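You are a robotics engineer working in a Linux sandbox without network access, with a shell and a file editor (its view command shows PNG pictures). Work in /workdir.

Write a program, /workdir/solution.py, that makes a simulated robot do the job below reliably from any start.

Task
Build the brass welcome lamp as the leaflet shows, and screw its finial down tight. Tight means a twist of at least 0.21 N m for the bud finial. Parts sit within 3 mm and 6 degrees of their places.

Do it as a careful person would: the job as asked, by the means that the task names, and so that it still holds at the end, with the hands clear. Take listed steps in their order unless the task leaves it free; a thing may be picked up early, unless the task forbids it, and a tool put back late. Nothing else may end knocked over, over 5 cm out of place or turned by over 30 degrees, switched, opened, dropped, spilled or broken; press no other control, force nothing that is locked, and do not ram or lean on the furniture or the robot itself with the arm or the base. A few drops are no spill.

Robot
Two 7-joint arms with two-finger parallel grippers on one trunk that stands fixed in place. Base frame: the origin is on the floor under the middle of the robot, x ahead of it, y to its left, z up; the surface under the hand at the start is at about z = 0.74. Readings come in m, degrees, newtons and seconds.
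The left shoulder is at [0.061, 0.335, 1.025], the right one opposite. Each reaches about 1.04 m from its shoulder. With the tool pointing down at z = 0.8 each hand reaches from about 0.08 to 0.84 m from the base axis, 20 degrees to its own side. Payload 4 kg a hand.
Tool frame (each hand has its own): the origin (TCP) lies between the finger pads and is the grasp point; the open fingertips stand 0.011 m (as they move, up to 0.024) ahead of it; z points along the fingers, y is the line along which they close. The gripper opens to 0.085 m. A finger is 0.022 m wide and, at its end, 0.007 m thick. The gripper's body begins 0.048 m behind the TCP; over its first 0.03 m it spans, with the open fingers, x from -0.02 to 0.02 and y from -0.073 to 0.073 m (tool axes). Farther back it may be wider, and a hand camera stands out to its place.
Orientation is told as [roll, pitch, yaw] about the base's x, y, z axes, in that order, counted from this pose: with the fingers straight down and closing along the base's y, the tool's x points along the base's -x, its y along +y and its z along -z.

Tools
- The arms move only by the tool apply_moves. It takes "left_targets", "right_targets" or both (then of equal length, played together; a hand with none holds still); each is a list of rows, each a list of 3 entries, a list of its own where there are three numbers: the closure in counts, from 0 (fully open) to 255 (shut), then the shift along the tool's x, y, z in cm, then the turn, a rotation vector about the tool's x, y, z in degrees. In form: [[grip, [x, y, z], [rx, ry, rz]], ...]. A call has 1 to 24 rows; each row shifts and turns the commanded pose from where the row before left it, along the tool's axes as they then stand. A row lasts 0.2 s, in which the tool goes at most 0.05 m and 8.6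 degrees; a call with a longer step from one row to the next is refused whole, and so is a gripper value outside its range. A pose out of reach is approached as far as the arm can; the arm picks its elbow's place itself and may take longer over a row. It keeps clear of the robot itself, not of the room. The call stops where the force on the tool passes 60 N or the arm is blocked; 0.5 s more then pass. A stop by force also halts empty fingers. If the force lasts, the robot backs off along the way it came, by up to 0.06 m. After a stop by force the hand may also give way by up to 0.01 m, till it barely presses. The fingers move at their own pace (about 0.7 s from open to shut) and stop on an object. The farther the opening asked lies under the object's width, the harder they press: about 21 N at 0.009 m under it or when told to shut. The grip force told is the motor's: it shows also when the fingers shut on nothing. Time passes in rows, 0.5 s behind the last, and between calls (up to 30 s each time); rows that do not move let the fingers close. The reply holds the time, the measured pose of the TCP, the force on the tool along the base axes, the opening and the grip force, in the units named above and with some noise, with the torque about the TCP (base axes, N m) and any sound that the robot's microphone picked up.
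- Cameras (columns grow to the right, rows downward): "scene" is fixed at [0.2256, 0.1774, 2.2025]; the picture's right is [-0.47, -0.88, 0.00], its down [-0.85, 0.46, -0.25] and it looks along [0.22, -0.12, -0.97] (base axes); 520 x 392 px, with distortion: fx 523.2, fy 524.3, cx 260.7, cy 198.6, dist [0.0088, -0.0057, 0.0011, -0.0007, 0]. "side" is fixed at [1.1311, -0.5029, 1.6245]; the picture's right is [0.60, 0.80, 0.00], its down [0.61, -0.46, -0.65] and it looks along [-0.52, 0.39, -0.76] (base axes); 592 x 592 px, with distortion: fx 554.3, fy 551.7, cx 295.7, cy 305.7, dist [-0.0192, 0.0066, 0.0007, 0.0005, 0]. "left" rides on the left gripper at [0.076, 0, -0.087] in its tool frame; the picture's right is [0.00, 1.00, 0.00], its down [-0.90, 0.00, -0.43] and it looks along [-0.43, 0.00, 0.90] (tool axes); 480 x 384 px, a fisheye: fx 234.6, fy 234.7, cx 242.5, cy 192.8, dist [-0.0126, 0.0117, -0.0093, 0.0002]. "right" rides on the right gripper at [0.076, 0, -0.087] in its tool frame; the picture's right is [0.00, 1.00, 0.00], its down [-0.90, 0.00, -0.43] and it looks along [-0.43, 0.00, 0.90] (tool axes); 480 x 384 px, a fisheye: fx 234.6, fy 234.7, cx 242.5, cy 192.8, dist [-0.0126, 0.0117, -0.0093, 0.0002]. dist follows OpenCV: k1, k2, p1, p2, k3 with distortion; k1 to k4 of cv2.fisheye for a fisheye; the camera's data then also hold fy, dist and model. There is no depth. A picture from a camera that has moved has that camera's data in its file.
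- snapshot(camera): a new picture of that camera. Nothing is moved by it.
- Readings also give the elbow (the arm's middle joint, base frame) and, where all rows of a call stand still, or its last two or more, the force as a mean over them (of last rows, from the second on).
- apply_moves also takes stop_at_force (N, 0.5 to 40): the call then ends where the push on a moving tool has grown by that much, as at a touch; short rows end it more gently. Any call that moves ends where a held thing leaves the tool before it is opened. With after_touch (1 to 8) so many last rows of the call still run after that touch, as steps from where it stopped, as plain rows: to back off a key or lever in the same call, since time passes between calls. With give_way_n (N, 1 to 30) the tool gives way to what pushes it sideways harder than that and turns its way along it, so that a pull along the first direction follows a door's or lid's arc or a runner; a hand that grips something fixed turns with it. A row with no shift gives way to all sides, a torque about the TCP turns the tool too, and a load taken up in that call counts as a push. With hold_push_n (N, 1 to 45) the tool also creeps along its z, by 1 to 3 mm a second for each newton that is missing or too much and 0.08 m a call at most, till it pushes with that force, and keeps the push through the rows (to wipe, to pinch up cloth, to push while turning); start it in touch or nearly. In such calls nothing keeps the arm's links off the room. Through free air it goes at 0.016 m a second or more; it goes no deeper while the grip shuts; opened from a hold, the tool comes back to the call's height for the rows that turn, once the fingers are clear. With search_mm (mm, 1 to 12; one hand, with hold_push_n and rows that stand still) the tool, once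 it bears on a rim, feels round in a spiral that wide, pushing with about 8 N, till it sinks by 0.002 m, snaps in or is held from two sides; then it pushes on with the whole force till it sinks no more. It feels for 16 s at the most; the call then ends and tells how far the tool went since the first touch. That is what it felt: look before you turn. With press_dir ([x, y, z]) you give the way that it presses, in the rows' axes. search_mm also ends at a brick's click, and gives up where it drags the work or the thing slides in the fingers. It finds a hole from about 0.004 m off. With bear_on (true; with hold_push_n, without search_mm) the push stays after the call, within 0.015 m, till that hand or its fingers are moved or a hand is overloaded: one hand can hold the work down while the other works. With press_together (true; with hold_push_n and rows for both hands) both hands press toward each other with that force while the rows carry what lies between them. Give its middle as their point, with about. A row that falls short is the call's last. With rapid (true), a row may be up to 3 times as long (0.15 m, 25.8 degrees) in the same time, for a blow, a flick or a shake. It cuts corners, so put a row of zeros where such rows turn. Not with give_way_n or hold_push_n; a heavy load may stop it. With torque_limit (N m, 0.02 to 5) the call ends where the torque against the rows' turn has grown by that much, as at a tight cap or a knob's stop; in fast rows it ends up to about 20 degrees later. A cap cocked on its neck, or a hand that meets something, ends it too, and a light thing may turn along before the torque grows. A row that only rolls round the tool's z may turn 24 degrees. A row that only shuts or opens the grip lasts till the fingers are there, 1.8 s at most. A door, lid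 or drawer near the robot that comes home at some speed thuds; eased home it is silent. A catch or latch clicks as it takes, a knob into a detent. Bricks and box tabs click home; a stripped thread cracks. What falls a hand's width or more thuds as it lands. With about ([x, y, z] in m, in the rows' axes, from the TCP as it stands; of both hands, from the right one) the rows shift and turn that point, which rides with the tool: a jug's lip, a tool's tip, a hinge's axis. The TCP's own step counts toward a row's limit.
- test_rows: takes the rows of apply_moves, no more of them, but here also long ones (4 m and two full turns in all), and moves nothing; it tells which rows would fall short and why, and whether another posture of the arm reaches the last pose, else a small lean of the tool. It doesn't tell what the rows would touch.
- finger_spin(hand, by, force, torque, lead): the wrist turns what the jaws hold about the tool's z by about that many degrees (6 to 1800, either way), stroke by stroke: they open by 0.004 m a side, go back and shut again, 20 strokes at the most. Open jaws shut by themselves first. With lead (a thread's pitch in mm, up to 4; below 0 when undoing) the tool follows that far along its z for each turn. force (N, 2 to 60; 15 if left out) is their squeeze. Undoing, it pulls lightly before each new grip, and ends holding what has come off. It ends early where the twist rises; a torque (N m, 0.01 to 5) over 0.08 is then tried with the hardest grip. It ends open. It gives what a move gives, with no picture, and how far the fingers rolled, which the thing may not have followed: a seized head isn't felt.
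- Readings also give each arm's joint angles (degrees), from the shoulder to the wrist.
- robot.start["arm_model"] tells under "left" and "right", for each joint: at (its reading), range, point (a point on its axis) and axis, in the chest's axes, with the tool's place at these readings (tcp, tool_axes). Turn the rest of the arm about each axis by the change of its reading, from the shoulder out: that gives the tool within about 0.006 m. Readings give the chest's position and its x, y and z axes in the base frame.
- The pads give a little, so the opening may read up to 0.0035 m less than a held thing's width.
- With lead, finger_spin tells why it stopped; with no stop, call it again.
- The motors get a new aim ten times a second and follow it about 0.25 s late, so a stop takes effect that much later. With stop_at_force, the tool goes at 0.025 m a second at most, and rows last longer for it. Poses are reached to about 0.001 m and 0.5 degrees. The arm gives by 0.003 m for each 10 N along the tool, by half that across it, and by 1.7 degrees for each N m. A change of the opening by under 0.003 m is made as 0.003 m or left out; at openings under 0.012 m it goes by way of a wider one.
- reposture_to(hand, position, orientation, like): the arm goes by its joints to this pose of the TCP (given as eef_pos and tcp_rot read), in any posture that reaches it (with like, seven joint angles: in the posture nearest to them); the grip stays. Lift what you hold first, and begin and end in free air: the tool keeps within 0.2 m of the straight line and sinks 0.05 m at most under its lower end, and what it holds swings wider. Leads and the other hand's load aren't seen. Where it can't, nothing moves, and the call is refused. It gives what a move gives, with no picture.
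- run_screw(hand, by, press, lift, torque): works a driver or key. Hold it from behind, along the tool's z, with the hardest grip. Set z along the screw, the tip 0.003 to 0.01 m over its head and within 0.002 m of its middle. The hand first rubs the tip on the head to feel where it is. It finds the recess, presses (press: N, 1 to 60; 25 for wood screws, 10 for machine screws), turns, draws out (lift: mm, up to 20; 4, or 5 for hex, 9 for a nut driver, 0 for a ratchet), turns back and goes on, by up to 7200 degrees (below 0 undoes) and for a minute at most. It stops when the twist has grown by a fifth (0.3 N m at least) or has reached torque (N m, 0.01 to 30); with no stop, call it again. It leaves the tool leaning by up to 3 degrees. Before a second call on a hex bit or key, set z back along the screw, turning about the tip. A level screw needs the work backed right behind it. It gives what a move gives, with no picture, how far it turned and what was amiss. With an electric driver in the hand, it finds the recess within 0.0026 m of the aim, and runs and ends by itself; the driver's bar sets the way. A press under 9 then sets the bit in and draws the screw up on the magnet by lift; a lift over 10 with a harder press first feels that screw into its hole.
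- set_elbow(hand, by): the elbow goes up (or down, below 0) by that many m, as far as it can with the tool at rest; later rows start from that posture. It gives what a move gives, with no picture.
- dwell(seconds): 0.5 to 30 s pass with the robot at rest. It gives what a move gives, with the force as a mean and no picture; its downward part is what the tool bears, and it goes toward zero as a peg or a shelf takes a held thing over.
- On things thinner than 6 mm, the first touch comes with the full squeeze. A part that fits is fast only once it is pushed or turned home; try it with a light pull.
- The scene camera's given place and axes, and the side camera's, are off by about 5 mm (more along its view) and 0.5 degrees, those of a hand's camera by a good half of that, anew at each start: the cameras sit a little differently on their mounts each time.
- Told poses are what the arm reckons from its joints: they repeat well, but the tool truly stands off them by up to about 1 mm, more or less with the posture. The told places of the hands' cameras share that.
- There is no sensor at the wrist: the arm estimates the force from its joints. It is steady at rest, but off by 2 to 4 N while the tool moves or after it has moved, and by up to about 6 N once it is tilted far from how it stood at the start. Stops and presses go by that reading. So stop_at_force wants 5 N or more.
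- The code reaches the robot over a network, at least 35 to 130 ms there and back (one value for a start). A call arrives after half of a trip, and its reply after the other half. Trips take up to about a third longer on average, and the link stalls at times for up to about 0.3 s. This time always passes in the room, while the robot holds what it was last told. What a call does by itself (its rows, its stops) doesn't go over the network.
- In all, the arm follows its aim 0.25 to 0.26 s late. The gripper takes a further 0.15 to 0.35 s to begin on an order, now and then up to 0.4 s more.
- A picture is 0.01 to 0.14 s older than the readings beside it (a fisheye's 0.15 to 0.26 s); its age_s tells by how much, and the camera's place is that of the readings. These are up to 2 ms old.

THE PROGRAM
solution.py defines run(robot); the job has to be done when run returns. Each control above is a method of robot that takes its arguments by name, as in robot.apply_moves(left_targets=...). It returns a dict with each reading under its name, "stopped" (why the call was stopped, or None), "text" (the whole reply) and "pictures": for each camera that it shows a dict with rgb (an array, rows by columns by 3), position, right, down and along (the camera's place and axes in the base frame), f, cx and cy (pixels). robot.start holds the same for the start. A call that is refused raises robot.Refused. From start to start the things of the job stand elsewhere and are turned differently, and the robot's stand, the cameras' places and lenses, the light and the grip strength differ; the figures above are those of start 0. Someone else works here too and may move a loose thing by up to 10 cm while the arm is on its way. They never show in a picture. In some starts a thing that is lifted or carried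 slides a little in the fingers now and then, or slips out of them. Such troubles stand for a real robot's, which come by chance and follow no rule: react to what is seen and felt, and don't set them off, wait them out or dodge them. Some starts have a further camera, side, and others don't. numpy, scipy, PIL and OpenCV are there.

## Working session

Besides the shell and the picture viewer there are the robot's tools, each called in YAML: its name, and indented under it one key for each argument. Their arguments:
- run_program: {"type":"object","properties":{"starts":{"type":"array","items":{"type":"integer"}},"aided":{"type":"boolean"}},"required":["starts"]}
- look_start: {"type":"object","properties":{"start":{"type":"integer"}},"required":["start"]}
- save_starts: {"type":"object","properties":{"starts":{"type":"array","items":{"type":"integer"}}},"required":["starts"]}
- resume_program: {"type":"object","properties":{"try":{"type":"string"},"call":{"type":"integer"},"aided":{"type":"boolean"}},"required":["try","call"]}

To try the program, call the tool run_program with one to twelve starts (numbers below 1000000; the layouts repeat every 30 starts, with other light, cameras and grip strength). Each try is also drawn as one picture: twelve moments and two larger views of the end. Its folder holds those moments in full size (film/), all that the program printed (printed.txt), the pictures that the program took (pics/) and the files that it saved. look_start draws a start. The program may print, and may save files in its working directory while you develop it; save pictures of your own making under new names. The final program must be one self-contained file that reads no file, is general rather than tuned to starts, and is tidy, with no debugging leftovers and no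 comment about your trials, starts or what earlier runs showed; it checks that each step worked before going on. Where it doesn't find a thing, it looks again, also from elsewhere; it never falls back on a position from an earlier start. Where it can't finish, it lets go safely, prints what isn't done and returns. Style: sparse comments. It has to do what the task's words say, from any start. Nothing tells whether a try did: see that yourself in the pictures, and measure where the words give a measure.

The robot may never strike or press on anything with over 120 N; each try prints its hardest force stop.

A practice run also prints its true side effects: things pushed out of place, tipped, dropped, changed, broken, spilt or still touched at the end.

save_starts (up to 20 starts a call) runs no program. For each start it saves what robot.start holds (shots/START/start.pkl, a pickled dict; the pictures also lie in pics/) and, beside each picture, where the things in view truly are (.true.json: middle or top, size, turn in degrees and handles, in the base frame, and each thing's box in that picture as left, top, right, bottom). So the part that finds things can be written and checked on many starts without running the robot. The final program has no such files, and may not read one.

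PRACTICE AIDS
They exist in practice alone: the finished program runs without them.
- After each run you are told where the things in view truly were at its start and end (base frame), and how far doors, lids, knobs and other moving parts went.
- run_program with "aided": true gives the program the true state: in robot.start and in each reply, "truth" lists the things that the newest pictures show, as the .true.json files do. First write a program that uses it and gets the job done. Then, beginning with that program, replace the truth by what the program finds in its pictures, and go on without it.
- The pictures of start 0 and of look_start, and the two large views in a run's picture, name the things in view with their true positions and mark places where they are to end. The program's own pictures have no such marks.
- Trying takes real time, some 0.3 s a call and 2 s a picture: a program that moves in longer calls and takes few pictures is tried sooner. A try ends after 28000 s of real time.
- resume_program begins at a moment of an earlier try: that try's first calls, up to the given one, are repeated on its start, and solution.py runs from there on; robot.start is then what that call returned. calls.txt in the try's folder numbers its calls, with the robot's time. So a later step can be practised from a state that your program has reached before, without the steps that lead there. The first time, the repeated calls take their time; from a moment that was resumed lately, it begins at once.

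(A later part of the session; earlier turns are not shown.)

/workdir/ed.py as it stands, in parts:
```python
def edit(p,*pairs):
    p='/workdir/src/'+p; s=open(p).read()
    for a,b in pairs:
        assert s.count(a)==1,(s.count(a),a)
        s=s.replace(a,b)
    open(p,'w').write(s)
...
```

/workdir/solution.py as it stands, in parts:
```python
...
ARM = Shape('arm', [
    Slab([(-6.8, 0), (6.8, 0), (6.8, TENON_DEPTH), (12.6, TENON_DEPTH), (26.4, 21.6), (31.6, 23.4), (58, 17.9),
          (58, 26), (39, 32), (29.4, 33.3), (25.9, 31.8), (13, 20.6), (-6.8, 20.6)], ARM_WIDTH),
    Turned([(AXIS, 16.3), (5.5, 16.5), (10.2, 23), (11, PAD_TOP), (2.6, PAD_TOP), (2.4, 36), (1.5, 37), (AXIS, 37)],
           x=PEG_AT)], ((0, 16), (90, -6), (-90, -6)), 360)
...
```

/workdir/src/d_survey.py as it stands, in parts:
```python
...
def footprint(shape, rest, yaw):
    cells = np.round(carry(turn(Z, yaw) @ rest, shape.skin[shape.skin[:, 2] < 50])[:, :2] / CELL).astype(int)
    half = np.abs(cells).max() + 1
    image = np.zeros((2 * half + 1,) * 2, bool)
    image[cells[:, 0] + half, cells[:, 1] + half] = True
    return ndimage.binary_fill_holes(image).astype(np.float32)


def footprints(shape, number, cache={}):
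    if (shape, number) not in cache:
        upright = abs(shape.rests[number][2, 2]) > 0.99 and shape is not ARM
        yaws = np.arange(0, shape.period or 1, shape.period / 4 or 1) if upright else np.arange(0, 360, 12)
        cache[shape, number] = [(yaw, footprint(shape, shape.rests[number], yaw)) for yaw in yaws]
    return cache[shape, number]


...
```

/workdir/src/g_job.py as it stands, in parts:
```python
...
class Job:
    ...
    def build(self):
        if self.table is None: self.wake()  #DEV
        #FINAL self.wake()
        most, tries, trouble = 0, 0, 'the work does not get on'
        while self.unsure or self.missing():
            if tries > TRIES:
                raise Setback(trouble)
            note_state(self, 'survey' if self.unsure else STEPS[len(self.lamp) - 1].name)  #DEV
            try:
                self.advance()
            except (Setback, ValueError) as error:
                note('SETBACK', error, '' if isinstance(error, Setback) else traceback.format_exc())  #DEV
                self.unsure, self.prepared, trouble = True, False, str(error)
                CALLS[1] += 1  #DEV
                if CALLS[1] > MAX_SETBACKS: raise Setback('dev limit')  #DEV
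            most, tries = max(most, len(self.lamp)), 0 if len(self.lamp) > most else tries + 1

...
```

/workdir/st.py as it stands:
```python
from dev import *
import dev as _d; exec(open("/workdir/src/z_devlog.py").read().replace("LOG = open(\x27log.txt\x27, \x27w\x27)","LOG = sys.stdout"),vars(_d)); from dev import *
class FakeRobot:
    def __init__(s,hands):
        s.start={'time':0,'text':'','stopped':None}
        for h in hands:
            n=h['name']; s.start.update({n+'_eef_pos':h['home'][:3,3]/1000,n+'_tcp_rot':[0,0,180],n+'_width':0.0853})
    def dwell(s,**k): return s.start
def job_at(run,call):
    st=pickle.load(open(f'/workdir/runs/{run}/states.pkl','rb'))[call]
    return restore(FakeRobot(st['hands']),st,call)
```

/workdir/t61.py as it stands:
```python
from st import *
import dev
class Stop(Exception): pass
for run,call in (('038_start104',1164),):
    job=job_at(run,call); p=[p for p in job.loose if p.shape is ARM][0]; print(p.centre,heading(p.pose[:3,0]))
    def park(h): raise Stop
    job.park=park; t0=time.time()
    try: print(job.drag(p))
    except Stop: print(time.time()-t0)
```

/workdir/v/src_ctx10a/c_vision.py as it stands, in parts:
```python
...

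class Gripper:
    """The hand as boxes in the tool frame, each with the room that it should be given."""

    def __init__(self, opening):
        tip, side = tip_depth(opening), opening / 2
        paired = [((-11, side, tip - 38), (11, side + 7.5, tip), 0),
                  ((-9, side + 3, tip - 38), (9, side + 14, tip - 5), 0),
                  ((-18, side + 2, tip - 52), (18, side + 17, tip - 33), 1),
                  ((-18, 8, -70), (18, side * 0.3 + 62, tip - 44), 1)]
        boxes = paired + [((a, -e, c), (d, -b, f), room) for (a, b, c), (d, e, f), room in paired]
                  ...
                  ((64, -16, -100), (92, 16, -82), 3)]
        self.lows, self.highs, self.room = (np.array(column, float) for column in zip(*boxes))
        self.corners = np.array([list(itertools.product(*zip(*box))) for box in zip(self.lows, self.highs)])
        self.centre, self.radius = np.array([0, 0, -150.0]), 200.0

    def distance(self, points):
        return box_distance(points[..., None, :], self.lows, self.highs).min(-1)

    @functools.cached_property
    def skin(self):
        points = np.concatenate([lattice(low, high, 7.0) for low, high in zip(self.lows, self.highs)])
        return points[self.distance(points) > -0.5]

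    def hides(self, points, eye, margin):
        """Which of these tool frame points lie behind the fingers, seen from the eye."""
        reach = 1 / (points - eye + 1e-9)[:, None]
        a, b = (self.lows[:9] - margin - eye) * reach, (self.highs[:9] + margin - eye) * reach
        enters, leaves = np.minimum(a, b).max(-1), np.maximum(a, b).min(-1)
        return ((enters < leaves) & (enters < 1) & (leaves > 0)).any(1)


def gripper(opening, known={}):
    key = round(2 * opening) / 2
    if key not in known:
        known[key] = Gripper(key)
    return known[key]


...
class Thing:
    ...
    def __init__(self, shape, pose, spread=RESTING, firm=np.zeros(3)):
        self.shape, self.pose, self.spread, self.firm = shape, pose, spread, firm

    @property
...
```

```bash
cd /workdir && python3 - <<'E'
from ed import *
edit('c_vision.py',("""def gripper(opening, known={}):
    key = round(2 * opening) / 2
    if key not in known:
        known[key] = Gripper(key)
    return known[key]
""","""def gripper(opening):
    return Gripper(round(2 * opening) / 2)
"""),("class Gripper:\n","@functools.cache\nclass Gripper:\n"),
("        self.shape, self.pose, self.spread, self.firm = shape, pose, spread, firm\n","        self.shape, self.pose, self.spread, self.firm, self.score = shape, pose, spread, firm, 0.0\n"))
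edit('d_survey.py',("""def footprints(shape, number, cache={}):
    if (shape, number) not in cache:
        upright = abs(shape.rests[number][2, 2]) > 0.99 and shape is not ARM
        yaws = np.arange(0, shape.period or 1, shape.period / 4 or 1) if upright else np.arange(0, 360, 12)
        cache[shape, number] = [(yaw, footprint(shape, shape.rests[number], yaw)) for yaw in yaws]
    return cache[shape, number]
""","""@functools.cache
def footprints(shape, number):
    upright = abs(shape.rests[number][2, 2]) > 0.99 and shape is not ARM
    yaws = np.arange(0, shape.period or 1, shape.period / 4 or 1) if upright else np.arange(0, 360, 12)
    return [(yaw, footprint(shape, shape.rests[number], yaw)) for yaw in yaws]
"""))
edit('g_job.py',("""                self.unsure, self.prepared, trouble = True, False, str(error)
""","""                self.unsure, self.prepared, trouble = True, False, str(error)
                print('Looking again:', trouble)
"""))
E
python3 t61.py; python3 build.py final && python3 -m pyflakes solution.py 2>&1 | head; awk 'length>120' solution.py | wc -l; grep -n -E 'note|DEV|CALLS|sys\.' solution.py | head; python3 build.py; cp -r src v/src_ctx10b
```

```text
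[ 852.8 -251.7  748. ] 100.82570862903245
DRAG arm [ 852.8 -251.7  748. ] right [ 864.9 -253.8  768.4] [-58.  -15.5   0. ] 40
0.21580195426940918
2138 lines
python3.13: No module named pyflakes
0
2215 lines
```

run_program:
  starts: [64,65,66,67,68,69,70,71,72,73,74,75]

```text
start 64: the program ran to its end; ended at 1772 s after 1149 calls; force stops 0; side effects: none; picture: runs/040_start64/film.png
truly, at the start (base frame, m): lamp foot middle [0.514, 0.159, 0.858], turned 180.0 degrees; bell sleeve middle [0.372, 0.193, 0.758], turned -56.0 degrees; large drip dish middle [0.554, 0.37, 0.749], turned -87.0 degrees; ball sleeve middle [0.692, 0.166, 0.76], turned -28.0 degrees; arm hub middle [0.391, 0.593, 0.752], turned 152.0 degrees; lamp arm middle [0.326, -0.118, 0.75], turned -176.0 degrees; oil cup middle [0.602, 0.007, 0.753], turned -86.0 degrees; lamp arm middle [0.44, 0.028, 0.75], turned -33.0 degrees; oil cup middle [0.633, -0.338, 0.753], turned -127.0 degrees; lamp arm middle [0.358, 0.062, 0.75], turned -86.0 degrees; oil cup middle [0.631, -0.205, 0.753], turned -91.0 degrees; lamp arm middle [0.427, -0.352, 0.75], turned -159.0 degrees; oil cup middle [0.749, -0.146, 0.753], turned 92.0 degrees; lamp arm middle [0.334, -0.041, 0.75], turned 52.0 degrees; oil cup middle [0.529, -0.229, 0.753], turned 9.0 degrees; lamp arm middle [0.335, -0.222, 0.75], turned 83.0 degrees
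truly, at the end (base frame, m): lamp foot middle [0.493, 0.126, 0.858], turned 179.0 degrees; bell sleeve middle [0.493, 0.126, 0.785], turned -10.0 degrees; large drip dish middle [0.493, 0.126, 0.812], turned -135.0 degrees; ball sleeve middle [0.493, 0.126, 0.841], turned -28.0 degrees; arm hub middle [0.493, 0.126, 0.873], turned -120.0 degrees; lamp arm middle [0.434, 0.126, 0.883], turned 180.0 degrees; oil cup middle [0.582, 0.125, 0.906], turned 64.0 degrees; lamp arm middle [0.553, 0.126, 0.883], turned 0.0 degrees; oil cup middle [0.448, 0.05, 0.906], turned -97.0 degrees; lamp arm middle [0.463, 0.075, 0.883], turned -120.0 degrees; oil cup middle [0.449, 0.202, 0.906], turned -121.0 degrees; lamp arm middle [0.523, 0.177, 0.883], turned 60.0 degrees; oil cup middle [0.405, 0.126, 0.906], turned 91.0 degrees; lamp arm middle [0.464, 0.177, 0.883], turned 120.0 degrees; oil cup middle [0.538, 0.049, 0.906], turned -30.0 degrees; lamp arm middle [0.523, 0.074, 0.883], turned -60.0 degrees
The lamp is built and its finial is tight.

start 65: the program ran to its end; ended at 1974 s after 1253 calls; force stops 0; side effects: none; picture: runs/040_start65/film.png
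truly, at the start (base frame, m): lamp foot middle [0.556, -0.013, 0.858], turned -89.0 degrees; bell sleeve middle [0.348, -0.038, 0.758], turned -33.0 degrees; large drip dish middle [0.568, 0.193, 0.749], turned -104.0 degrees; ball sleeve middle [0.664, -0.051, 0.76], turned -88.0 degrees; arm hub middle [0.365, 0.247, 0.752], turned 54.0 degrees; lamp arm middle [0.454, -0.049, 0.75], turned 90.0 degrees; oil cup middle [0.704, -0.141, 0.753], turned -80.0 degrees; lamp arm middle [0.482, -0.502, 0.75], turned -167.0 degrees; oil cup middle [0.551, -0.394, 0.753], turned 178.0 degrees; lamp arm middle [0.338, -0.326, 0.75], turned -15.0 degrees; oil cup middle [0.613, -0.181, 0.753], turned -154.0 degrees; lamp arm middle [0.353, -0.457, 0.75], turned 71.0 degrees; oil cup middle [0.504, -0.147, 0.753], turned -27.0 degrees; lamp arm middle [0.537, -0.27, 0.748], turned 159.0 degrees; oil cup middle [0.617, -0.491, 0.753], turned 158.0 degrees; lamp arm middle [0.443, -0.41, 0.765], turned 0.0 degrees
truly, at the end (base frame, m): lamp foot middle [0.556, -0.013, 0.858], turned -89.0 degrees; bell sleeve middle [0.555, -0.012, 0.785], turned -79.0 degrees; large drip dish middle [0.556, -0.012, 0.812], turned -98.0 degrees; ball sleeve middle [0.556, -0.012, 0.841], turned -88.0 degrees; arm hub middle [0.555, -0.012, 0.873], turned 104.0 degrees; lamp arm middle [0.541, 0.045, 0.883], turned 104.0 degrees; oil cup middle [0.641, -0.036, 0.906], turned -66.0 degrees; lamp arm middle [0.513, -0.053, 0.883], turned -136.0 degrees; oil cup middle [0.534, 0.074, 0.906], turned -105.0 degrees; lamp arm middle [0.598, 0.029, 0.883], turned 44.0 degrees; oil cup middle [0.47, 0.013, 0.906], turned -139.0 degrees; lamp arm middle [0.498, 0.005, 0.883], turned 164.0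 degrees; oil cup middle [0.62, 0.049, 0.906], turned -12.0 degrees; lamp arm middle [0.612, -0.028, 0.883], turned -16.0 degrees; oil cup middle [0.492, -0.073, 0.906], turned -172.0 degrees; lamp arm middle [0.57, -0.069, 0.883], turned -76.0 degrees
Looking again: the right hand lost what it held
The lamp is built and its finial is tight.

start 66: the program ran to its end; ended at 1923 s after 1267 calls; force stops 0; side effects: none; picture: runs/040_start66/film.png
truly, at the start (base frame, m): lamp foot middle [0.583, 0.062, 0.858], turned 0.0 degrees; bell sleeve middle [0.713, 0.067, 0.758], turned -120.0 degrees; large drip dish middle [0.679, 0.238, 0.749], turned 72.0 degrees; ball sleeve middle [0.41, 0.046, 0.76], turned 18.0 degrees; arm hub middle [0.5, 0.25, 0.752], turned 107.0 degrees; lamp arm middle [0.67, -0.087, 0.75], turned -52.0 degrees; oil cup middle [0.529, -0.442, 0.753], turned 107.0 degrees; lamp arm middle [0.574, -0.046, 0.75], turned 10.0 degrees; oil cup middle [0.432, -0.09, 0.753], turned -24.0 degrees; lamp arm middle [0.58, -0.24, 0.75], turned -107.0 degrees; oil cup middle [0.403, -0.194, 0.753], turned 81.0 degrees; lamp arm middle [0.483, 0.029, 0.75], turned 98.0 degrees; oil cup middle [0.757, -0.16, 0.753], turned 102.0 degrees; lamp arm middle [0.366, -0.291, 0.75], turned -19.0 degrees; oil cup middle [0.742, -0.43, 0.753], turned 117.0 degrees; lamp arm middle [0.71, -0.357, 0.75], turned 146.0 degrees
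truly, at the end (base frame, m): lamp foot middle [0.553, 0.04, 0.858], turned -3.0 degrees; bell sleeve middle [0.553, 0.039, 0.785], turned -129.0 degrees; large drip dish middle [0.553, 0.039, 0.812], turned 67.0 degrees; ball sleeve middle [0.553, 0.04, 0.841], turned 5.0 degrees; arm hub middle [0.552, 0.039, 0.873], turned 119.0 degrees; lamp arm middle [0.581, -0.013, 0.883], turned -61.0 degrees; oil cup middle [0.509, 0.116, 0.906], turned 91.0 degrees; lamp arm middle [0.612, 0.038, 0.883], turned -2.0 degrees; oil cup middle [0.464, 0.041, 0.906], turned 5.0 degrees; lamp arm middle [0.522, -0.012, 0.883], turned -121.0 degrees; oil cup middle [0.599, 0.114, 0.906], turned 127.0 degrees; lamp arm middle [0.583, 0.09, 0.883], turned 59.0 degrees; oil cup middle [0.507, -0.038, 0.906], turned 117.0 degrees; lamp arm middle [0.493, 0.04, 0.883], turned 179.0 degrees; oil cup middle [0.596, -0.038, 0.906], turned 86.0 degrees; lamp arm middle [0.524, 0.091, 0.883], turned 119.0 degrees
Looking again: the oil cup has moved
The lamp is built and its finial is tight.

start 67: the program ran to its end; ended at 1756 s after 1167 calls; force stops 0; side effects: none; picture: runs/040_start67/film.png
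truly, at the start (base frame, m): lamp foot middle [0.567, -0.007, 0.858], turned -95.0 degrees; bell sleeve middle [0.435, -0.075, 0.758], turned 111.0 degrees; large drip dish middle [0.62, 0.179, 0.749], turned -109.0 degrees; ball sleeve middle [0.383, 0.089, 0.76], turned -43.0 degrees; arm hub middle [0.423, 0.287, 0.752], turned -30.0 degrees; lamp arm middle [0.637, -0.147, 0.75], turned -1.0 degrees; oil cup middle [0.54, -0.211, 0.753], turned -39.0 degrees; lamp arm middle [0.358, -0.419, 0.75], turned 152.0 degrees; oil cup middle [0.335, -0.32, 0.753], turned 31.0 degrees; lamp arm middle [0.343, -0.142, 0.75], turned -42.0 degrees; oil cup middle [0.699, -0.418, 0.753], turned -127.0 degrees; lamp arm middle [0.442, -0.185, 0.76], turned -151.0 degrees; oil cup middle [0.509, -0.117, 0.753], turned 84.0 degrees; lamp arm middle [0.418, -0.491, 0.75], turned -147.0 degrees; oil cup middle [0.571, -0.321, 0.753], turned 62.0 degrees; lamp arm middle [0.548, -0.419, 0.75], turned 62.0 degrees
truly, at the end (base frame, m): lamp foot middle [0.567, -0.007, 0.858], turned -95.0 degrees; bell sleeve middle [0.567, -0.007, 0.785], turned 80.0 degrees; large drip dish middle [0.567, -0.007, 0.812], turned -113.0 degrees; ball sleeve middle [0.567, -0.008, 0.841], turned 2.0 degrees; arm hub middle [0.566, -0.008, 0.873], turned -1.0 degrees; lamp arm middle [0.537, 0.044, 0.883], turned 119.0 degrees; oil cup middle [0.477, -0.006, 0.906], turned -40.0 degrees; lamp arm middle [0.536, -0.059, 0.883], turned -121.0 degrees; oil cup middle [0.612, 0.068, 0.906], turned 61.0 degrees; lamp arm middle [0.597, 0.043, 0.883], turned 59.0 degrees; oil cup middle [0.61, -0.085, 0.906], turned -139.0 degrees; lamp arm middle [0.626, -0.009, 0.883], turned 0.0 degrees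; oil cup middle [0.655, -0.009, 0.906], turned 87.0 degrees; lamp arm middle [0.595, -0.06, 0.883], turned -60.0 degrees; oil cup middle [0.523, 0.069, 0.906], turned 31.0 degrees; lamp arm middle [0.507, -0.007, 0.883], turned 179.0 degrees
The lamp is built and its finial is tight.

start 68: the program ran to its end; ended at 2040 s after 1301 calls; force stops 0; side effects: none; picture: runs/040_start68/film.png
truly, at the start (base frame, m): lamp foot middle [0.499, 0.047, 0.858], turned -95.0 degrees; bell sleeve middle [0.513, 0.287, 0.758], turned -180.0 degrees; large drip dish middle [0.695, 0.265, 0.749], turned 106.0 degrees; ball sleeve middle [0.717, 0.123, 0.76], turned 92.0 degrees; arm hub middle [0.527, 0.478, 0.752], turned 51.0 degrees; lamp arm middle [0.628, -0.024, 0.75], turned -140.0 degrees; oil cup middle [0.755, -0.02, 0.753], turned 127.0 degrees; lamp arm middle [0.696, -0.026, 0.75], turned -93.0 degrees; oil cup middle [0.642, -0.16, 0.753], turned -60.0 degrees; lamp arm middle [0.543, -0.19, 0.765], turned 0.0 degrees; oil cup middle [0.79, -0.397, 0.753], turned -1.0 degrees; lamp arm middle [0.443, -0.23, 0.75], turned 103.0 degrees; oil cup middle [0.622, 0.102, 0.753], turned 44.0 degrees; lamp arm middle [0.555, -0.28, 0.765], turned -72.0 degrees; oil cup middle [0.767, -0.164, 0.753], turned -157.0 degrees; lamp arm middle [0.547, -0.432, 0.75], turned 150.0 degrees
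truly, at the end (base frame, m): lamp foot middle [0.499, 0.047, 0.858], turned -95.0 degrees; bell sleeve middle [0.499, 0.047, 0.785], turned -180.0 degrees; large drip dish middle [0.498, 0.047, 0.812], turned 90.0 degrees; ball sleeve middle [0.498, 0.047, 0.841], turned 62.0 degrees; arm hub middle [0.498, 0.047, 0.873], turned -28.0 degrees; lamp arm middle [0.446, 0.075, 0.883], turned 152.0 degrees; oil cup middle [0.503, -0.041, 0.906], turned 170.0 degrees; lamp arm middle [0.551, 0.019, 0.883], turned -28.0 degrees; oil cup middle [0.577, 0.006, 0.906], turned -69.0 degrees; lamp arm middle [0.496, 0.106, 0.883], turned 92.0 degrees; oil cup middle [0.42, 0.089, 0.906], turned 47.0 degrees; lamp arm middle [0.548, 0.079, 0.883], turned 32.0 degrees; oil cup middle [0.573, 0.094, 0.906], turned 46.0 degrees; lamp arm middle [0.501, -0.012, 0.883], turned -88.0 degrees; oil cup middle [0.424, 0.0, 0.906], turned -126.0 degrees; lamp arm middle [0.448, 0.016, 0.883], turned -148.0 degrees
Looking again: the left hand lost what it held
Looking again: the left hand lost what it held
The lamp is built and its finial is tight.

start 69: the program ran to its end; ended at 1900 s after 1197 calls; force stops 0; side effects: none; picture: runs/040_start69/film.png
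truly, at the start (base frame, m): lamp foot middle [0.584, -0.004, 0.858], turned 104.0 degrees; bell sleeve middle [0.731, 0.134, 0.758], turned 129.0 degrees; large drip dish middle [0.527, 0.224, 0.749], turned -6.0 degrees; ball sleeve middle [0.568, 0.459, 0.76], turned -32.0 degrees; arm hub middle [0.564, 0.363, 0.752], turned -99.0 degrees; lamp arm middle [0.374, -0.115, 0.75], turned -70.0 degrees; oil cup middle [0.394, -0.232, 0.753], turned -110.0 degrees; lamp arm middle [0.596, -0.348, 0.75], turned 175.0 degrees; oil cup middle [0.739, 0.058, 0.753], turned 17.0 degrees; lamp arm middle [0.474, -0.031, 0.75], turned 83.0 degrees; oil cup middle [0.742, -0.242, 0.753], turned -46.0 degrees; lamp arm middle [0.398, 0.087, 0.75], turned 49.0 degrees; oil cup middle [0.696, -0.38, 0.753], turned -14.0 degrees; lamp arm middle [0.835, -0.279, 0.75], turned 44.0 degrees; oil cup middle [0.707, -0.046, 0.753], turned 149.0 degrees; lamp arm middle [0.481, -0.422, 0.752], turned -89.0 degrees
truly, at the end (base frame, m): lamp foot middle [0.585, -0.004, 0.858], turned 104.0 degrees; bell sleeve middle [0.585, -0.005, 0.785], turned 117.0 degrees; large drip dish middle [0.585, -0.005, 0.812], turned -8.0 degrees; ball sleeve middle [0.585, -0.004, 0.841], turned -113.0 degrees; arm hub middle [0.584, -0.005, 0.873], turned -164.0 degrees; lamp arm middle [0.599, 0.053, 0.883], turned 76.0 degrees; oil cup middle [0.607, 0.081, 0.906], turned -152.0 degrees; lamp arm middle [0.571, -0.063, 0.883], turned -104.0 degrees; oil cup middle [0.67, 0.018, 0.906], turned -12.0 degrees; lamp arm middle [0.527, -0.021, 0.883], turned -164.0 degrees; oil cup middle [0.563, -0.091, 0.906], turned -30.0 degrees; lamp arm middle [0.542, 0.036, 0.883], turned 136.0 degrees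; oil cup middle [0.5, -0.029, 0.906], turned -13.0 degrees; lamp arm middle [0.627, -0.046, 0.883], turned -44.0 degrees; oil cup middle [0.649, -0.066, 0.906], turned 150.0 degrees; lamp arm middle [0.641, 0.011, 0.883], turned 15.0 degrees
The lamp is built and its finial is tight.

start 70: the program ran to its end; ended at 2012 s after 1313 calls; force stops 0; side effects: none; picture: runs/040_start70/film.png
truly, at the start (base frame, m): lamp foot middle [0.511, -0.142, 0.858], turned 94.0 degrees; bell sleeve middle [0.463, 0.16, 0.758], turned 35.0 degrees; large drip dish middle [0.727, 0.09, 0.749], turned 89.0 degrees; ball sleeve middle [0.54, 0.261, 0.76], turned -112.0 degrees; arm hub middle [0.557, 0.371, 0.752], turned -174.0 degrees; lamp arm middle [0.746, -0.089, 0.75], turned 68.0 degrees; oil cup middle [0.798, -0.194, 0.753], turned -125.0 degrees; lamp arm middle [0.649, -0.207, 0.75], turned -10.0 degrees; oil cup middle [0.505, -0.56, 0.753], turned -47.0 degrees; lamp arm middle [0.806, -0.306, 0.75], turned 54.0 degrees; oil cup middle [0.643, -0.119, 0.753], turned 119.0 degrees; lamp arm middle [0.602, -0.502, 0.75], turned -158.0 degrees; oil cup middle [0.838, -0.408, 0.753], turned 136.0 degrees; lamp arm middle [0.413, -0.124, 0.75], turned 93.0 degrees; oil cup middle [0.711, -0.493, 0.753], turned 144.0 degrees; lamp arm middle [0.433, -0.431, 0.75], turned 59.0 degrees
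truly, at the end (base frame, m): lamp foot middle [0.488, -0.127, 0.858], turned 97.0 degrees; bell sleeve middle [0.488, -0.126, 0.785], turned 0.0 degrees; large drip dish middle [0.487, -0.127, 0.812], turned 60.0 degrees; ball sleeve middle [0.488, -0.127, 0.841], turned -98.0 degrees; arm hub middle [0.488, -0.127, 0.873], turned -32.0 degrees; lamp arm middle [0.49, -0.067, 0.883], turned 88.0 degrees; oil cup middle [0.491, -0.038, 0.906], turned 159.0 degrees; lamp arm middle [0.486, -0.186, 0.883], turned -91.0 degrees; oil cup middle [0.412, -0.08, 0.906], turned -40.0 degrees; lamp arm middle [0.539, -0.157, 0.883], turned -31.0 degrees; oil cup middle [0.409, -0.169, 0.906], turned 119.0 degrees; lamp arm middle [0.436, -0.155, 0.883], turned -151.0 degrees; oil cup middle [0.564, -0.172, 0.906], turned -121.0 degrees; lamp arm middle [0.54, -0.098, 0.883], turned 28.0 degrees; oil cup middle [0.566, -0.084, 0.906], turned 157.0 degrees; lamp arm middle [0.437, -0.096, 0.883], turned 148.0 degrees
Looking again: the oil cup has moved
The lamp is built and its finial is tight.

start 71: the program ran to its end; ended at 2359 s after 1463 calls; force stops 0; side effects: none; picture: runs/040_start71/film.png
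truly, at the start (base frame, m): lamp foot middle [0.645, 0.048, 0.858], turned 73.0 degrees; bell sleeve middle [0.459, 0.172, 0.758], turned -127.0 degrees; large drip dish middle [0.68, 0.23, 0.749], turned -90.0 degrees; ball sleeve middle [0.702, 0.343, 0.76], turned -136.0 degrees; arm hub middle [0.519, 0.456, 0.752], turned -81.0 degrees; lamp arm middle [0.541, -0.215, 0.754], turned -80.0 degrees; oil cup middle [0.488, -0.039, 0.753], turned -178.0 degrees; lamp arm middle [0.67, -0.43, 0.75], turned 75.0 degrees; oil cup middle [0.749, -0.076, 0.753], turned -142.0 degrees; lamp arm middle [0.635, -0.068, 0.75], turned -3.0 degrees; oil cup middle [0.489, -0.441, 0.753], turned -101.0 degrees; lamp arm middle [0.677, -0.158, 0.75], turned 110.0 degrees; oil cup middle [0.769, 0.071, 0.753], turned -34.0 degrees; lamp arm middle [0.447, -0.232, 0.75], turned 113.0 degrees; oil cup middle [0.77, -0.35, 0.753], turned -119.0 degrees; lamp arm middle [0.457, -0.093, 0.75], turned 170.0 degrees
truly, at the end (base frame, m): lamp foot middle [0.544, 0.053, 0.858], turned 68.0 degrees; bell sleeve middle [0.544, 0.053, 0.785], turned -108.0 degrees; large drip dish middle [0.544, 0.053, 0.812], turned -104.0 degrees; ball sleeve middle [0.544, 0.053, 0.841], turned -170.0 degrees; arm hub middle [0.544, 0.053, 0.873], turned -91.0 degrees; lamp arm middle [0.544, -0.007, 0.882], turned -90.0 degrees; oil cup middle [0.488, -0.039, 0.753], turned -178.0 degrees; lamp arm middle [0.544, 0.112, 0.882], turned 90.0 degrees; oil cup middle [0.749, -0.076, 0.753], turned -142.0 degrees; lamp arm middle [0.596, 0.023, 0.882], turned -31.0 degrees; oil cup middle [0.489, -0.441, 0.753], turned -101.0 degrees; lamp arm middle [0.596, 0.082, 0.882], turned 29.0 degrees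; oil cup middle [0.769, 0.071, 0.753], turned -34.0 degrees; lamp arm middle [0.493, 0.083, 0.882], turned 149.0 degrees; oil cup middle [0.77, -0.35, 0.753], turned -119.0 degrees; lamp arm middle [0.492, 0.024, 0.882], turned -151.0 degrees
Looking again: the fingers did not shut on the arm
Looking again: the fingers did not shut on the arm
Looking again: the left hand lost what it held
Looking again: the left hand lost what it held
Looking again: the hub cap is not where it was expected
Looking again: the hub cap is not where it was expected
Looking again: the hub cap is not where it was expected
Looking again: the hub cap is not where it was expected
Looking again: the hub cap is not where it was expected
Looking again: the hub cap is not where it was expected
Looking again: the hub cap is not where it was expected
Stopped: dev limit
Not done: hub cap: 1 not on the lamp; spool sleeve: 1 not on the lamp; small dish: 1 not on the lamp; finial: 1 not on the lamp; oil cup: 6 not on the lamp; finial: not tight

start 72: the program ran to its end; ended at 2254 s after 1455 calls; force stops 0; side effects: none; picture: runs/040_start72/film.png
truly, at the start (base frame, m): lamp foot middle [0.563, 0.135, 0.858], turned -88.0 degrees; bell sleeve middle [0.686, 0.162, 0.758], turned 32.0 degrees; large drip dish middle [0.667, 0.337, 0.749], turned 0.0 degrees; ball sleeve middle [0.812, 0.448, 0.76], turned -64.0 degrees; arm hub middle [0.596, 0.525, 0.752], turned 46.0 degrees; lamp arm middle [0.407, 0.108, 0.75], turned 135.0 degrees; oil cup middle [0.385, -0.07, 0.753], turned 52.0 degrees; lamp arm middle [0.386, -0.241, 0.75], turned -5.0 degrees; oil cup middle [0.707, -0.01, 0.753], turned 175.0 degrees; lamp arm middle [0.493, -0.14, 0.765], turned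 0.0 degrees; oil cup middle [0.704, -0.187, 0.753], turned -19.0 degrees; lamp arm middle [0.491, -0.242, 0.754], turned -74.0 degrees; oil cup middle [0.629, -0.193, 0.753], turned -165.0 degrees; lamp arm middle [0.602, -0.063, 0.75], turned 92.0 degrees; oil cup middle [0.722, -0.305, 0.753], turned -78.0 degrees; lamp arm middle [0.479, -0.368, 0.75], turned -56.0 degrees
truly, at the end (base frame, m): lamp foot middle [0.524, 0.097, 0.858], turned -90.0 degrees; bell sleeve middle [0.525, 0.097, 0.785], turned 21.0 degrees; large drip dish middle [0.525, 0.097, 0.812], turned -30.0 degrees; ball sleeve middle [0.524, 0.097, 0.841], turned -107.0 degrees; arm hub middle [0.524, 0.097, 0.873], turned -1.0 degrees; lamp arm middle [0.553, 0.045, 0.883], turned -61.0 degrees; oil cup middle [0.613, 0.094, 0.906], turned 67.0 degrees; lamp arm middle [0.496, 0.148, 0.883], turned 119.0 degrees; oil cup middle [0.437, 0.098, 0.906], turned 158.0 degrees; lamp arm middle [0.465, 0.098, 0.883], turned 179.0 degrees; oil cup middle [0.482, 0.174, 0.906], turned -89.0 degrees; lamp arm middle [0.494, 0.046, 0.883], turned -121.0 degrees; oil cup middle [0.57, 0.173, 0.906], turned 173.0 degrees; lamp arm middle [0.555, 0.147, 0.883], turned 59.0 degrees; oil cup middle [0.567, 0.019, 0.906], turned 39.0 degrees; lamp arm middle [0.584, 0.095, 0.883], turned -1.0 degrees
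Looking again: the left hand lost what it held
Looking again: the right hand lost what it held
Looking again: the fingers did not shut on the arm
The lamp is built and its finial is tight.

start 73: the program ran to its end; ended at 2495 s after 1559 calls; force stops 0; side effects: none; picture: runs/040_start73/film.png
truly, at the start (base frame, m): lamp foot middle [0.642, -0.077, 0.858], turned -90.0 degrees; bell sleeve middle [0.759, -0.076, 0.758], turned -74.0 degrees; large drip dish middle [0.692, 0.121, 0.749], turned 26.0 degrees; ball sleeve middle [0.598, 0.269, 0.76], turned -107.0 degrees; arm hub middle [0.522, 0.357, 0.752], turned 93.0 degrees; lamp arm middle [0.445, -0.08, 0.75], turned 136.0 degrees; oil cup middle [0.626, -0.196, 0.753], turned -34.0 degrees; lamp arm middle [0.44, 0.037, 0.75], turned -164.0 degrees; oil cup middle [0.548, -0.185, 0.753], turned 179.0 degrees; lamp arm middle [0.441, -0.489, 0.75], turned 126.0 degrees; oil cup middle [0.648, -0.275, 0.753], turned -63.0 degrees; lamp arm middle [0.753, -0.239, 0.75], turned 35.0 degrees; oil cup middle [0.753, -0.4, 0.753], turned 90.0 degrees; lamp arm middle [0.87, -0.385, 0.75], turned -44.0 degrees; oil cup middle [0.759, -0.148, 0.753], turned 113.0 degrees; lamp arm middle [0.582, -0.592, 0.75], turned -162.0 degrees
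truly, at the end (base frame, m): lamp foot middle [0.585, -0.014, 0.858], turned -85.0 degrees; bell sleeve middle [0.584, -0.013, 0.785], turned -57.0 degrees; large drip dish middle [0.584, -0.014, 0.812], turned 22.0 degrees; ball sleeve middle [0.585, -0.014, 0.841], turned -106.0 degrees; arm hub middle [0.585, -0.015, 0.873], turned 86.0 degrees; lamp arm middle [0.638, 0.012, 0.883], turned 26.0 degrees; oil cup middle [0.506, -0.053, 0.906], turned -19.0 degrees; lamp arm middle [0.536, 0.018, 0.883], turned 146.0 degrees; oil cup middle [0.664, 0.025, 0.906], turned -166.0 degrees; lamp arm middle [0.634, -0.048, 0.883], turned -34.0 degrees; oil cup middle [0.659, -0.064, 0.906], turned -68.0 degrees; lamp arm middle [0.532, -0.04, 0.883], turned -154.0 degrees; oil cup middle [0.58, -0.103, 0.906], turned 176.0 degrees; lamp arm middle [0.581, -0.074, 0.883], turned -94.0 degrees; oil cup middle [0.592, 0.074, 0.906], turned 2.0 degrees; lamp arm middle [0.589, 0.045, 0.883], turned 86.0 degrees
Looking again: the left hand lost what it held
Looking again: the right hand lost what it held
Looking again: the spool sleeve has moved
Looking again: the left hand lost what it held
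Looking again: the left hand lost what it held
The lamp is built and its finial is tight.

start 74: the program ran to its end; ended at 1954 s after 1269 calls; force stops 0; side effects: none; picture: runs/040_start74/film.png
truly, at the start (base frame, m): lamp foot middle [0.676, 0.025, 0.858], turned -92.0 degrees; bell sleeve middle [0.946, 0.356, 0.758], turned -68.0 degrees; large drip dish middle [0.785, 0.235, 0.749], turned 75.0 degrees; ball sleeve middle [0.586, 0.171, 0.76], turned -7.0 degrees; arm hub middle [0.587, 0.426, 0.752], turned 43.0 degrees; lamp arm middle [0.711, -0.084, 0.75], turned 17.0 degrees; oil cup middle [0.855, -0.142, 0.753], turned 104.0 degrees; lamp arm middle [0.679, -0.198, 0.75], turned -96.0 degrees; oil cup middle [0.533, -0.037, 0.753], turned 151.0 degrees; lamp arm middle [0.489, -0.128, 0.75], turned -136.0 degrees; oil cup middle [0.707, -0.482, 0.753], turned 88.0 degrees; lamp arm middle [0.593, -0.28, 0.765], turned 0.0 degrees; oil cup middle [0.47, 0.046, 0.753], turned -90.0 degrees; lamp arm middle [0.792, -0.237, 0.75], turned 154.0 degrees; oil cup middle [0.619, -0.097, 0.753], turned 115.0 degrees; lamp arm middle [0.567, -0.366, 0.761], turned 119.0 degrees
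truly, at the end (base frame, m): lamp foot middle [0.536, 0.065, 0.858], turned -87.0 degrees; bell sleeve middle [0.536, 0.066, 0.785], turned -128.0 degrees; large drip dish middle [0.536, 0.066, 0.812], turned 53.0 degrees; ball sleeve middle [0.537, 0.065, 0.841], turned -20.0 degrees; arm hub middle [0.537, 0.065, 0.873], turned 44.0 degrees; lamp arm middle [0.594, 0.049, 0.883], turned -16.0 degrees; oil cup middle [0.622, 0.042, 0.906], turned 163.0 degrees; lamp arm middle [0.522, 0.123, 0.883], turned 104.0 degrees; oil cup middle [0.515, 0.151, 0.906], turned 1.0 degrees; lamp arm middle [0.579, 0.106, 0.883], turned 44.0 degrees; oil cup middle [0.451, 0.089, 0.906], turned 104.0 degrees; lamp arm middle [0.551, 0.008, 0.883], turned -76.0 degrees; oil cup middle [0.473, 0.003, 0.906], turned -77.0 degrees; lamp arm middle [0.48, 0.081, 0.883], turned 164.0 degrees; oil cup middle [0.559, -0.021, 0.906], turned 128.0 degrees; lamp arm middle [0.494, 0.024, 0.883], turned -136.0 degrees
The lamp is built and its finial is tight.

start 75: the program ran to its end; ended at 1949 s after 1257 calls; force stops 0; side effects: none; picture: runs/040_start75/film.png
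truly, at the start (base frame, m): lamp foot middle [0.603, 0.026, 0.858], turned -86.0 degrees; bell sleeve middle [0.488, 0.15, 0.758], turned -92.0 degrees; large drip dish middle [0.66, 0.212, 0.749], turned -65.0 degrees; ball sleeve middle [0.515, 0.277, 0.76], turned 73.0 degrees; arm hub middle [0.572, 0.447, 0.752], turned -24.0 degrees; lamp arm middle [0.717, -0.045, 0.75], turned 99.0 degrees; oil cup middle [0.456, -0.068, 0.753], turned -60.0 degrees; lamp arm middle [0.517, -0.172, 0.758], turned 2.0 degrees; oil cup middle [0.389, -0.351, 0.753], turned -167.0 degrees; lamp arm middle [0.391, 0.063, 0.75], turned 72.0 degrees; oil cup middle [0.728, -0.367, 0.753], turned 152.0 degrees; lamp arm middle [0.502, -0.253, 0.765], turned 83.0 degrees; oil cup middle [0.648, -0.123, 0.753], turned -64.0 degrees; lamp arm middle [0.64, -0.352, 0.75], turned -99.0 degrees; oil cup middle [0.611, -0.261, 0.753], turned -76.0 degrees; lamp arm middle [0.52, -0.368, 0.761], turned -157.0 degrees
truly, at the end (base frame, m): lamp foot middle [0.569, 0.037, 0.858], turned -85.0 degrees; bell sleeve middle [0.569, 0.037, 0.785], turned -75.0 degrees; large drip dish middle [0.568, 0.037, 0.812], turned -68.0 degrees; ball sleeve middle [0.568, 0.038, 0.841], turned 73.0 degrees; arm hub middle [0.569, 0.038, 0.873], turned -91.0 degrees; lamp arm middle [0.518, 0.068, 0.883], turned 149.0 degrees; oil cup middle [0.647, 0.081, 0.906], turned 30.0 degrees; lamp arm middle [0.569, -0.022, 0.883], turned -90.0 degrees; oil cup middle [0.571, 0.126, 0.906], turned -168.0 degrees; lamp arm middle [0.621, 0.066, 0.883], turned 29.0 degrees; oil cup middle [0.492, -0.005, 0.906], turned 150.0 degrees; lamp arm middle [0.518, 0.009, 0.883], turned -151.0 degrees; oil cup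 middle [0.646, -0.008, 0.906], turned -89.0 degrees; lamp arm middle [0.57, 0.097, 0.883], turned 89.0 degrees; oil cup middle [0.493, 0.084, 0.906], turned -76.0 degrees; lamp arm middle [0.62, 0.007, 0.883], turned -30.0 degrees
Looking again: the oil cup has moved
The lamp is built and its finial is tight.
```

```bash
cd /workdir; cat fin.py; python3 fin.py 040 2>&1 | tail -15; grep -v '^ \.' runs/040_start71/log.txt | grep -E '^(SETBACK|SET ASIDE|HAND OVER|DRAG|ADD|STEP survey|SECOND LOOK hub cap|SLID)' | cut -c1-170 | head -70
```

```text
"""python3 fin.py NNN : close views of the finished lamps -> v/f.png, and refits of the upper parts"""
from st import *
import dump,glob
ims=[];labels=[]
for d in sorted(g for a in sys.argv[1:] for g in glob.glob(f'runs/{a}*')):
    run=d[5:]
    try: S=pickle.load(open(d+'/states.pkl','rb')); D,C,V,SV=dump.surveys(run)
    except Exception as e: print(run,e); continue
    job=job_at(run,max(S)); views=[V[n] for n in SV[-1]]; foot=job.lamp[0]; out=[]
    mid=Thing(HUB,above(foot.pose,150))
    for part in job.lamp:
        if part.shape in (CAP,SMALL_DISH,FINIAL):
            t=Thing(part.shape,part.pose,SEATED); s=fit(t,best_views(part,views,6),job.things(part),fine=(4,2.5,1.5,1.5))
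            out.append('%s %.2f dz %.1f'%(part.shape.name,s,t.pose[2,3]-TABLE-LEVEL[part.shape]))
            if part.shape is SMALL_DISH: out.append('angle %.1f'%wrap(heading(t.pose[:3,0])-heading(job.on_lamp(HUB)[0].pose[:3,0])-30,60))
    print(run,len(job.lamp),'; '.join(out))
    bv=best_views(mid,views,8)
    for v in (bv[0],bv[min(3,len(bv)-1)]):
        c=v.project(mid.centre[None])[0]; r=1.25*105*v.camera.focal[0]/length(v.eye-mid.centre)
        M=np.array([[150/r,0,150-c[0]*150/r],[0,150/r,150-c[1]*150/r]])
        ims.append(cv2.warpAffine(v.rgb[...,::-1],M,(300,300),flags=cv2.INTER_CUBIC)); labels.append(run)
mont(ims,'v/f.png',4,1.0,labels)
040_start64 21 hub cap 0.71 dz -0.9; small dish 0.73 dz -0.7; angle 0.3; finial 0.58 dz -0.2
040_start65 21 hub cap 0.59 dz 0.1; small dish 0.74 dz -0.2; angle -0.0; finial 0.64 dz -0.4
040_start66 21 hub cap 0.60 dz 0.9; small dish 0.67 dz -0.5; angle -0.8; finial 0.63 dz -0.3
040_start67 21 hub cap 0.67 dz -0.8; small dish 0.75 dz -0.2; angle -0.1; finial 0.64 dz 0.5
040_start68 21 hub cap 0.76 dz -0.5; small dish 0.76 dz -0.8; angle -0.2; finial 0.52 dz -0.9
040_start69 21 hub cap 0.68 dz -0.7; small dish 0.73 dz -0.3; angle -0.2; finial 0.59 dz -0.1
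040_start70 21 hub cap 0.72 dz -0.4; small dish 0.77 dz -0.6; angle 0.2; finial 0.70 dz -0.4
040_start71 11 
040_start72 21 hub cap 0.62 dz -0.3; small dish 0.73 dz -0.8; angle 0.6; finial 0.63 dz -1.1
040_start73 21 hub cap 0.69 dz -0.7; small dish 0.72 dz -0.3; angle -0.1; finial 0.62 dz 0.1
040_start74 21 hub cap 0.61 dz 0.6; small dish 0.71 dz 0.2; angle -0.3; finial 0.61 dz -0.2
040_start75 21 hub cap 0.56 dz 1.0; small dish 0.66 dz 0.2; angle -0.0; finial 0.54 dz -0.5
STEP survey call 6 cpu 1 clock 10 MB 179
SECOND LOOK hub cap [550.7 343.5 746.8] 0.66 0.66 0 0
SET ASIDE finial [506.   93.1 755.9] to [631.  398.1] right (32, 46.0, 0.5831404958677686) can_take tilt 90 0
SLID finial 0.73 0.85 [-1.3  0.1  1.7  0.1  0.1  0.1]
SET ASIDE arm [ 539.9 -215.9  754.7] to [ 538.4 -423.4] right (80, 85.3, 0.8) can_take tilt 89 90
SETBACK the fingers did not shut on the arm 
STEP survey call 142 cpu 171 clock 951 MB 272
SET ASIDE arm [ 540.  -215.9  754.4] to [ 539.1 -423.4] right (80, 85.3, 0.8) can_take tilt 89 90
SETBACK the fingers did not shut on the arm 
STEP survey call 215 cpu 237 clock 1095 MB 281
SET ASIDE arm [ 539.8 -216.3  753.6] to [ 613.6 -319.6] right (80, 85.3, 0.65) can_take tilt 88 90
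ADD bell sleeve [459.7 171.6 757.6] left [29.4 43.4  0.5] cost 0.66 way [0. 0. 1.]
ADD large dish [679.5 229.  749.3] left [26.  40.   0.5] cost 0.72 way [0. 0. 1.]
SLID large dish 0.37 0.66 [ 0.8 -0.1  1.1 -2.1 -0.4 -3.1]
ADD ball sleeve [703.4 342.7 760.3] left [38.  52.   0.5] cost 0.70 way [0. 0. 1.]
SLID ball sleeve 0.58 0.68 [-0.7 -0.4  2.6 -0.8 -1.   0.7]
ADD hub [520.1 456.3 752.7] left [78.  85.3  0.5] cost 0.67 way [0. 0. 1.]
ADD arm [ 677.  -157.8  751.4] right [ 6.6 19.6  0. ] cost 0.67 way [0. 0. 1.]
ADD arm [ 669.6 -429.2  751.4] right [ 6.6 19.6  0. ] cost 0.40 way [0. 0. 1.]
ADD arm [ 445.2 -231.6  751.4] left [ 6.6 19.6  0. ] cost 0.22 way [0. 0. 1.]
SETBACK the left hand lost what it held 
STEP survey call 625 cpu 315 clock 1530 MB 291
ADD arm [ 450.9 -246.5  751.4] right [ 6.6 19.6  0.1] cost 0.60 way [0. 0. 1.]
ADD arm [454.3 -92.7 751.5] left [ 6.6 19.6  0. ] cost 0.37 way [0. 0. 1.]
ADD arm [636.1 -68.2 751.5] right [ 6.6 19.6  0. ] cost 1.33 way [0. 0. 1.]
HAND OVER [ 646.6 -337.5  747.9] right (array([ 580., -240.,  850.]), Grip(pose=array([[-1. ,  0. ,  0. , 62.2],
ADD arm [650.1 246.1 751.4] left [ 6.6 19.6  0. ] cost 0.36 way [0. 0. 1.]
ADD hub cap [550.3 344.1 747.1] left [63.  73.   0.3] cost 0.53 way [0. 0. 1.]
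SETBACK the left hand lost what it held 
STEP survey call 948 cpu 358 clock 1864 MB 305
SECOND LOOK hub cap [542.1 111.3 771.5] 0.58 0.60 90 94
SET ASIDE hub cap [542.1 111.3 771.5] to [554.9 312.8] left (63, 77.0, 0.9694214876033058) can_add tilt 90 90
SECOND LOOK hub cap [540.1 113.5 771.4] 0.26 0.46 90 180
SETBACK the hub cap is not where it was expected 
STEP survey call 1013 cpu 408 clock 1979 MB 333
SECOND LOOK hub cap [575.2  -4.3 771.5] 0.61 0.58 90 87
ADD hub cap [575.2  -4.3 771.5] right [63.  73.   0.7] cost 2.04 way [0. 0. 1.]
SECOND LOOK hub cap [574.5  -3.9 771.5] 0.21 0.25 90 88
SETBACK the hub cap is not where it was expected 
STEP survey call 1077 cpu 443 clock 2087 MB 333
SECOND LOOK hub cap [578.   -3.  771.4] 0.58 0.56 90 88
ADD hub cap [578.   -3.  771.4] right [63.  73.   0.7] cost 2.67 way [ 0.2 -0.7  0.7]
SECOND LOOK hub cap [577.5  -1.6 771.4] 0.21 0.40 90 84
SETBACK the hub cap is not where it was expected 
STEP survey call 1151 cpu 476 clock 2211 MB 340
SECOND LOOK hub cap [527.2 109.3 771.5] 0.59 0.62 90 87
SET ASIDE hub cap [527.2 109.3 771.5] to [597.1 251. ] left (63, 77.0, 0.5975206611570247) can_add tilt 90 90
SECOND LOOK hub cap [522.2 108.2 771.5] 0.33 0.38 90 89
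SET ASIDE hub cap [522.  108.2 771.5] to [597.1 251. ] right (63, 77.0, 0.5975206611570247) can_add tilt 90 90
SECOND LOOK hub cap [518.2 105.3 771.5] 0.38 0.43 90 91
SET ASIDE hub cap [517.9 105.3 771.5] to [597.1 251. ] left (63, 77.0, 0.9694214876033058) can_add tilt 90 90
SECOND LOOK hub cap [512.9 103.9 771.5] 0.30 0.30 90 90
SETBACK the hub cap is not where it was expected 
STEP survey call 1245 cpu 583 clock 2440 MB 346
SECOND LOOK hub cap [579.4  -1.9 771.5] 0.62 0.61 90 94
ADD hub cap [579.4  -1.9 771.5] right [63.  73.   0.7] cost 2.48 way [0. 0. 1.]
SECOND LOOK hub cap [578.   -1.4 771.5] 0.20 0.33 90 92
SETBACK the hub cap is not where it was expected 
STEP survey call 1309 cpu 617 clock 2533 MB 348
SECOND LOOK hub cap [580.4  -1.7 771.5] 0.59 0.56 90 80
ADD hub cap [580.4  -1.7 771.5] right [63.  73.   0.7] cost 2.50 way [0. 0. 1.]
SECOND LOOK hub cap [577.6  -2.8 771.5] 0.25 0.29 90 88
SETBACK the hub cap is not where it was expected 
STEP survey call 1378 cpu 641 clock 2620 MB 352
SECOND LOOK hub cap [534.2 111.1 771.5] 0.60 0.61 90 90
SET ASIDE hub cap [534.2 111.1 771.5] to [597.1 251. ] right (63, 77.0, 0.5975206611570247) can_add tilt 90 90
SECOND LOOK hub cap [524.3 108.2 771.6] 0.32 0.39 90 180
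SETBACK the hub cap is not where it was expected 
```

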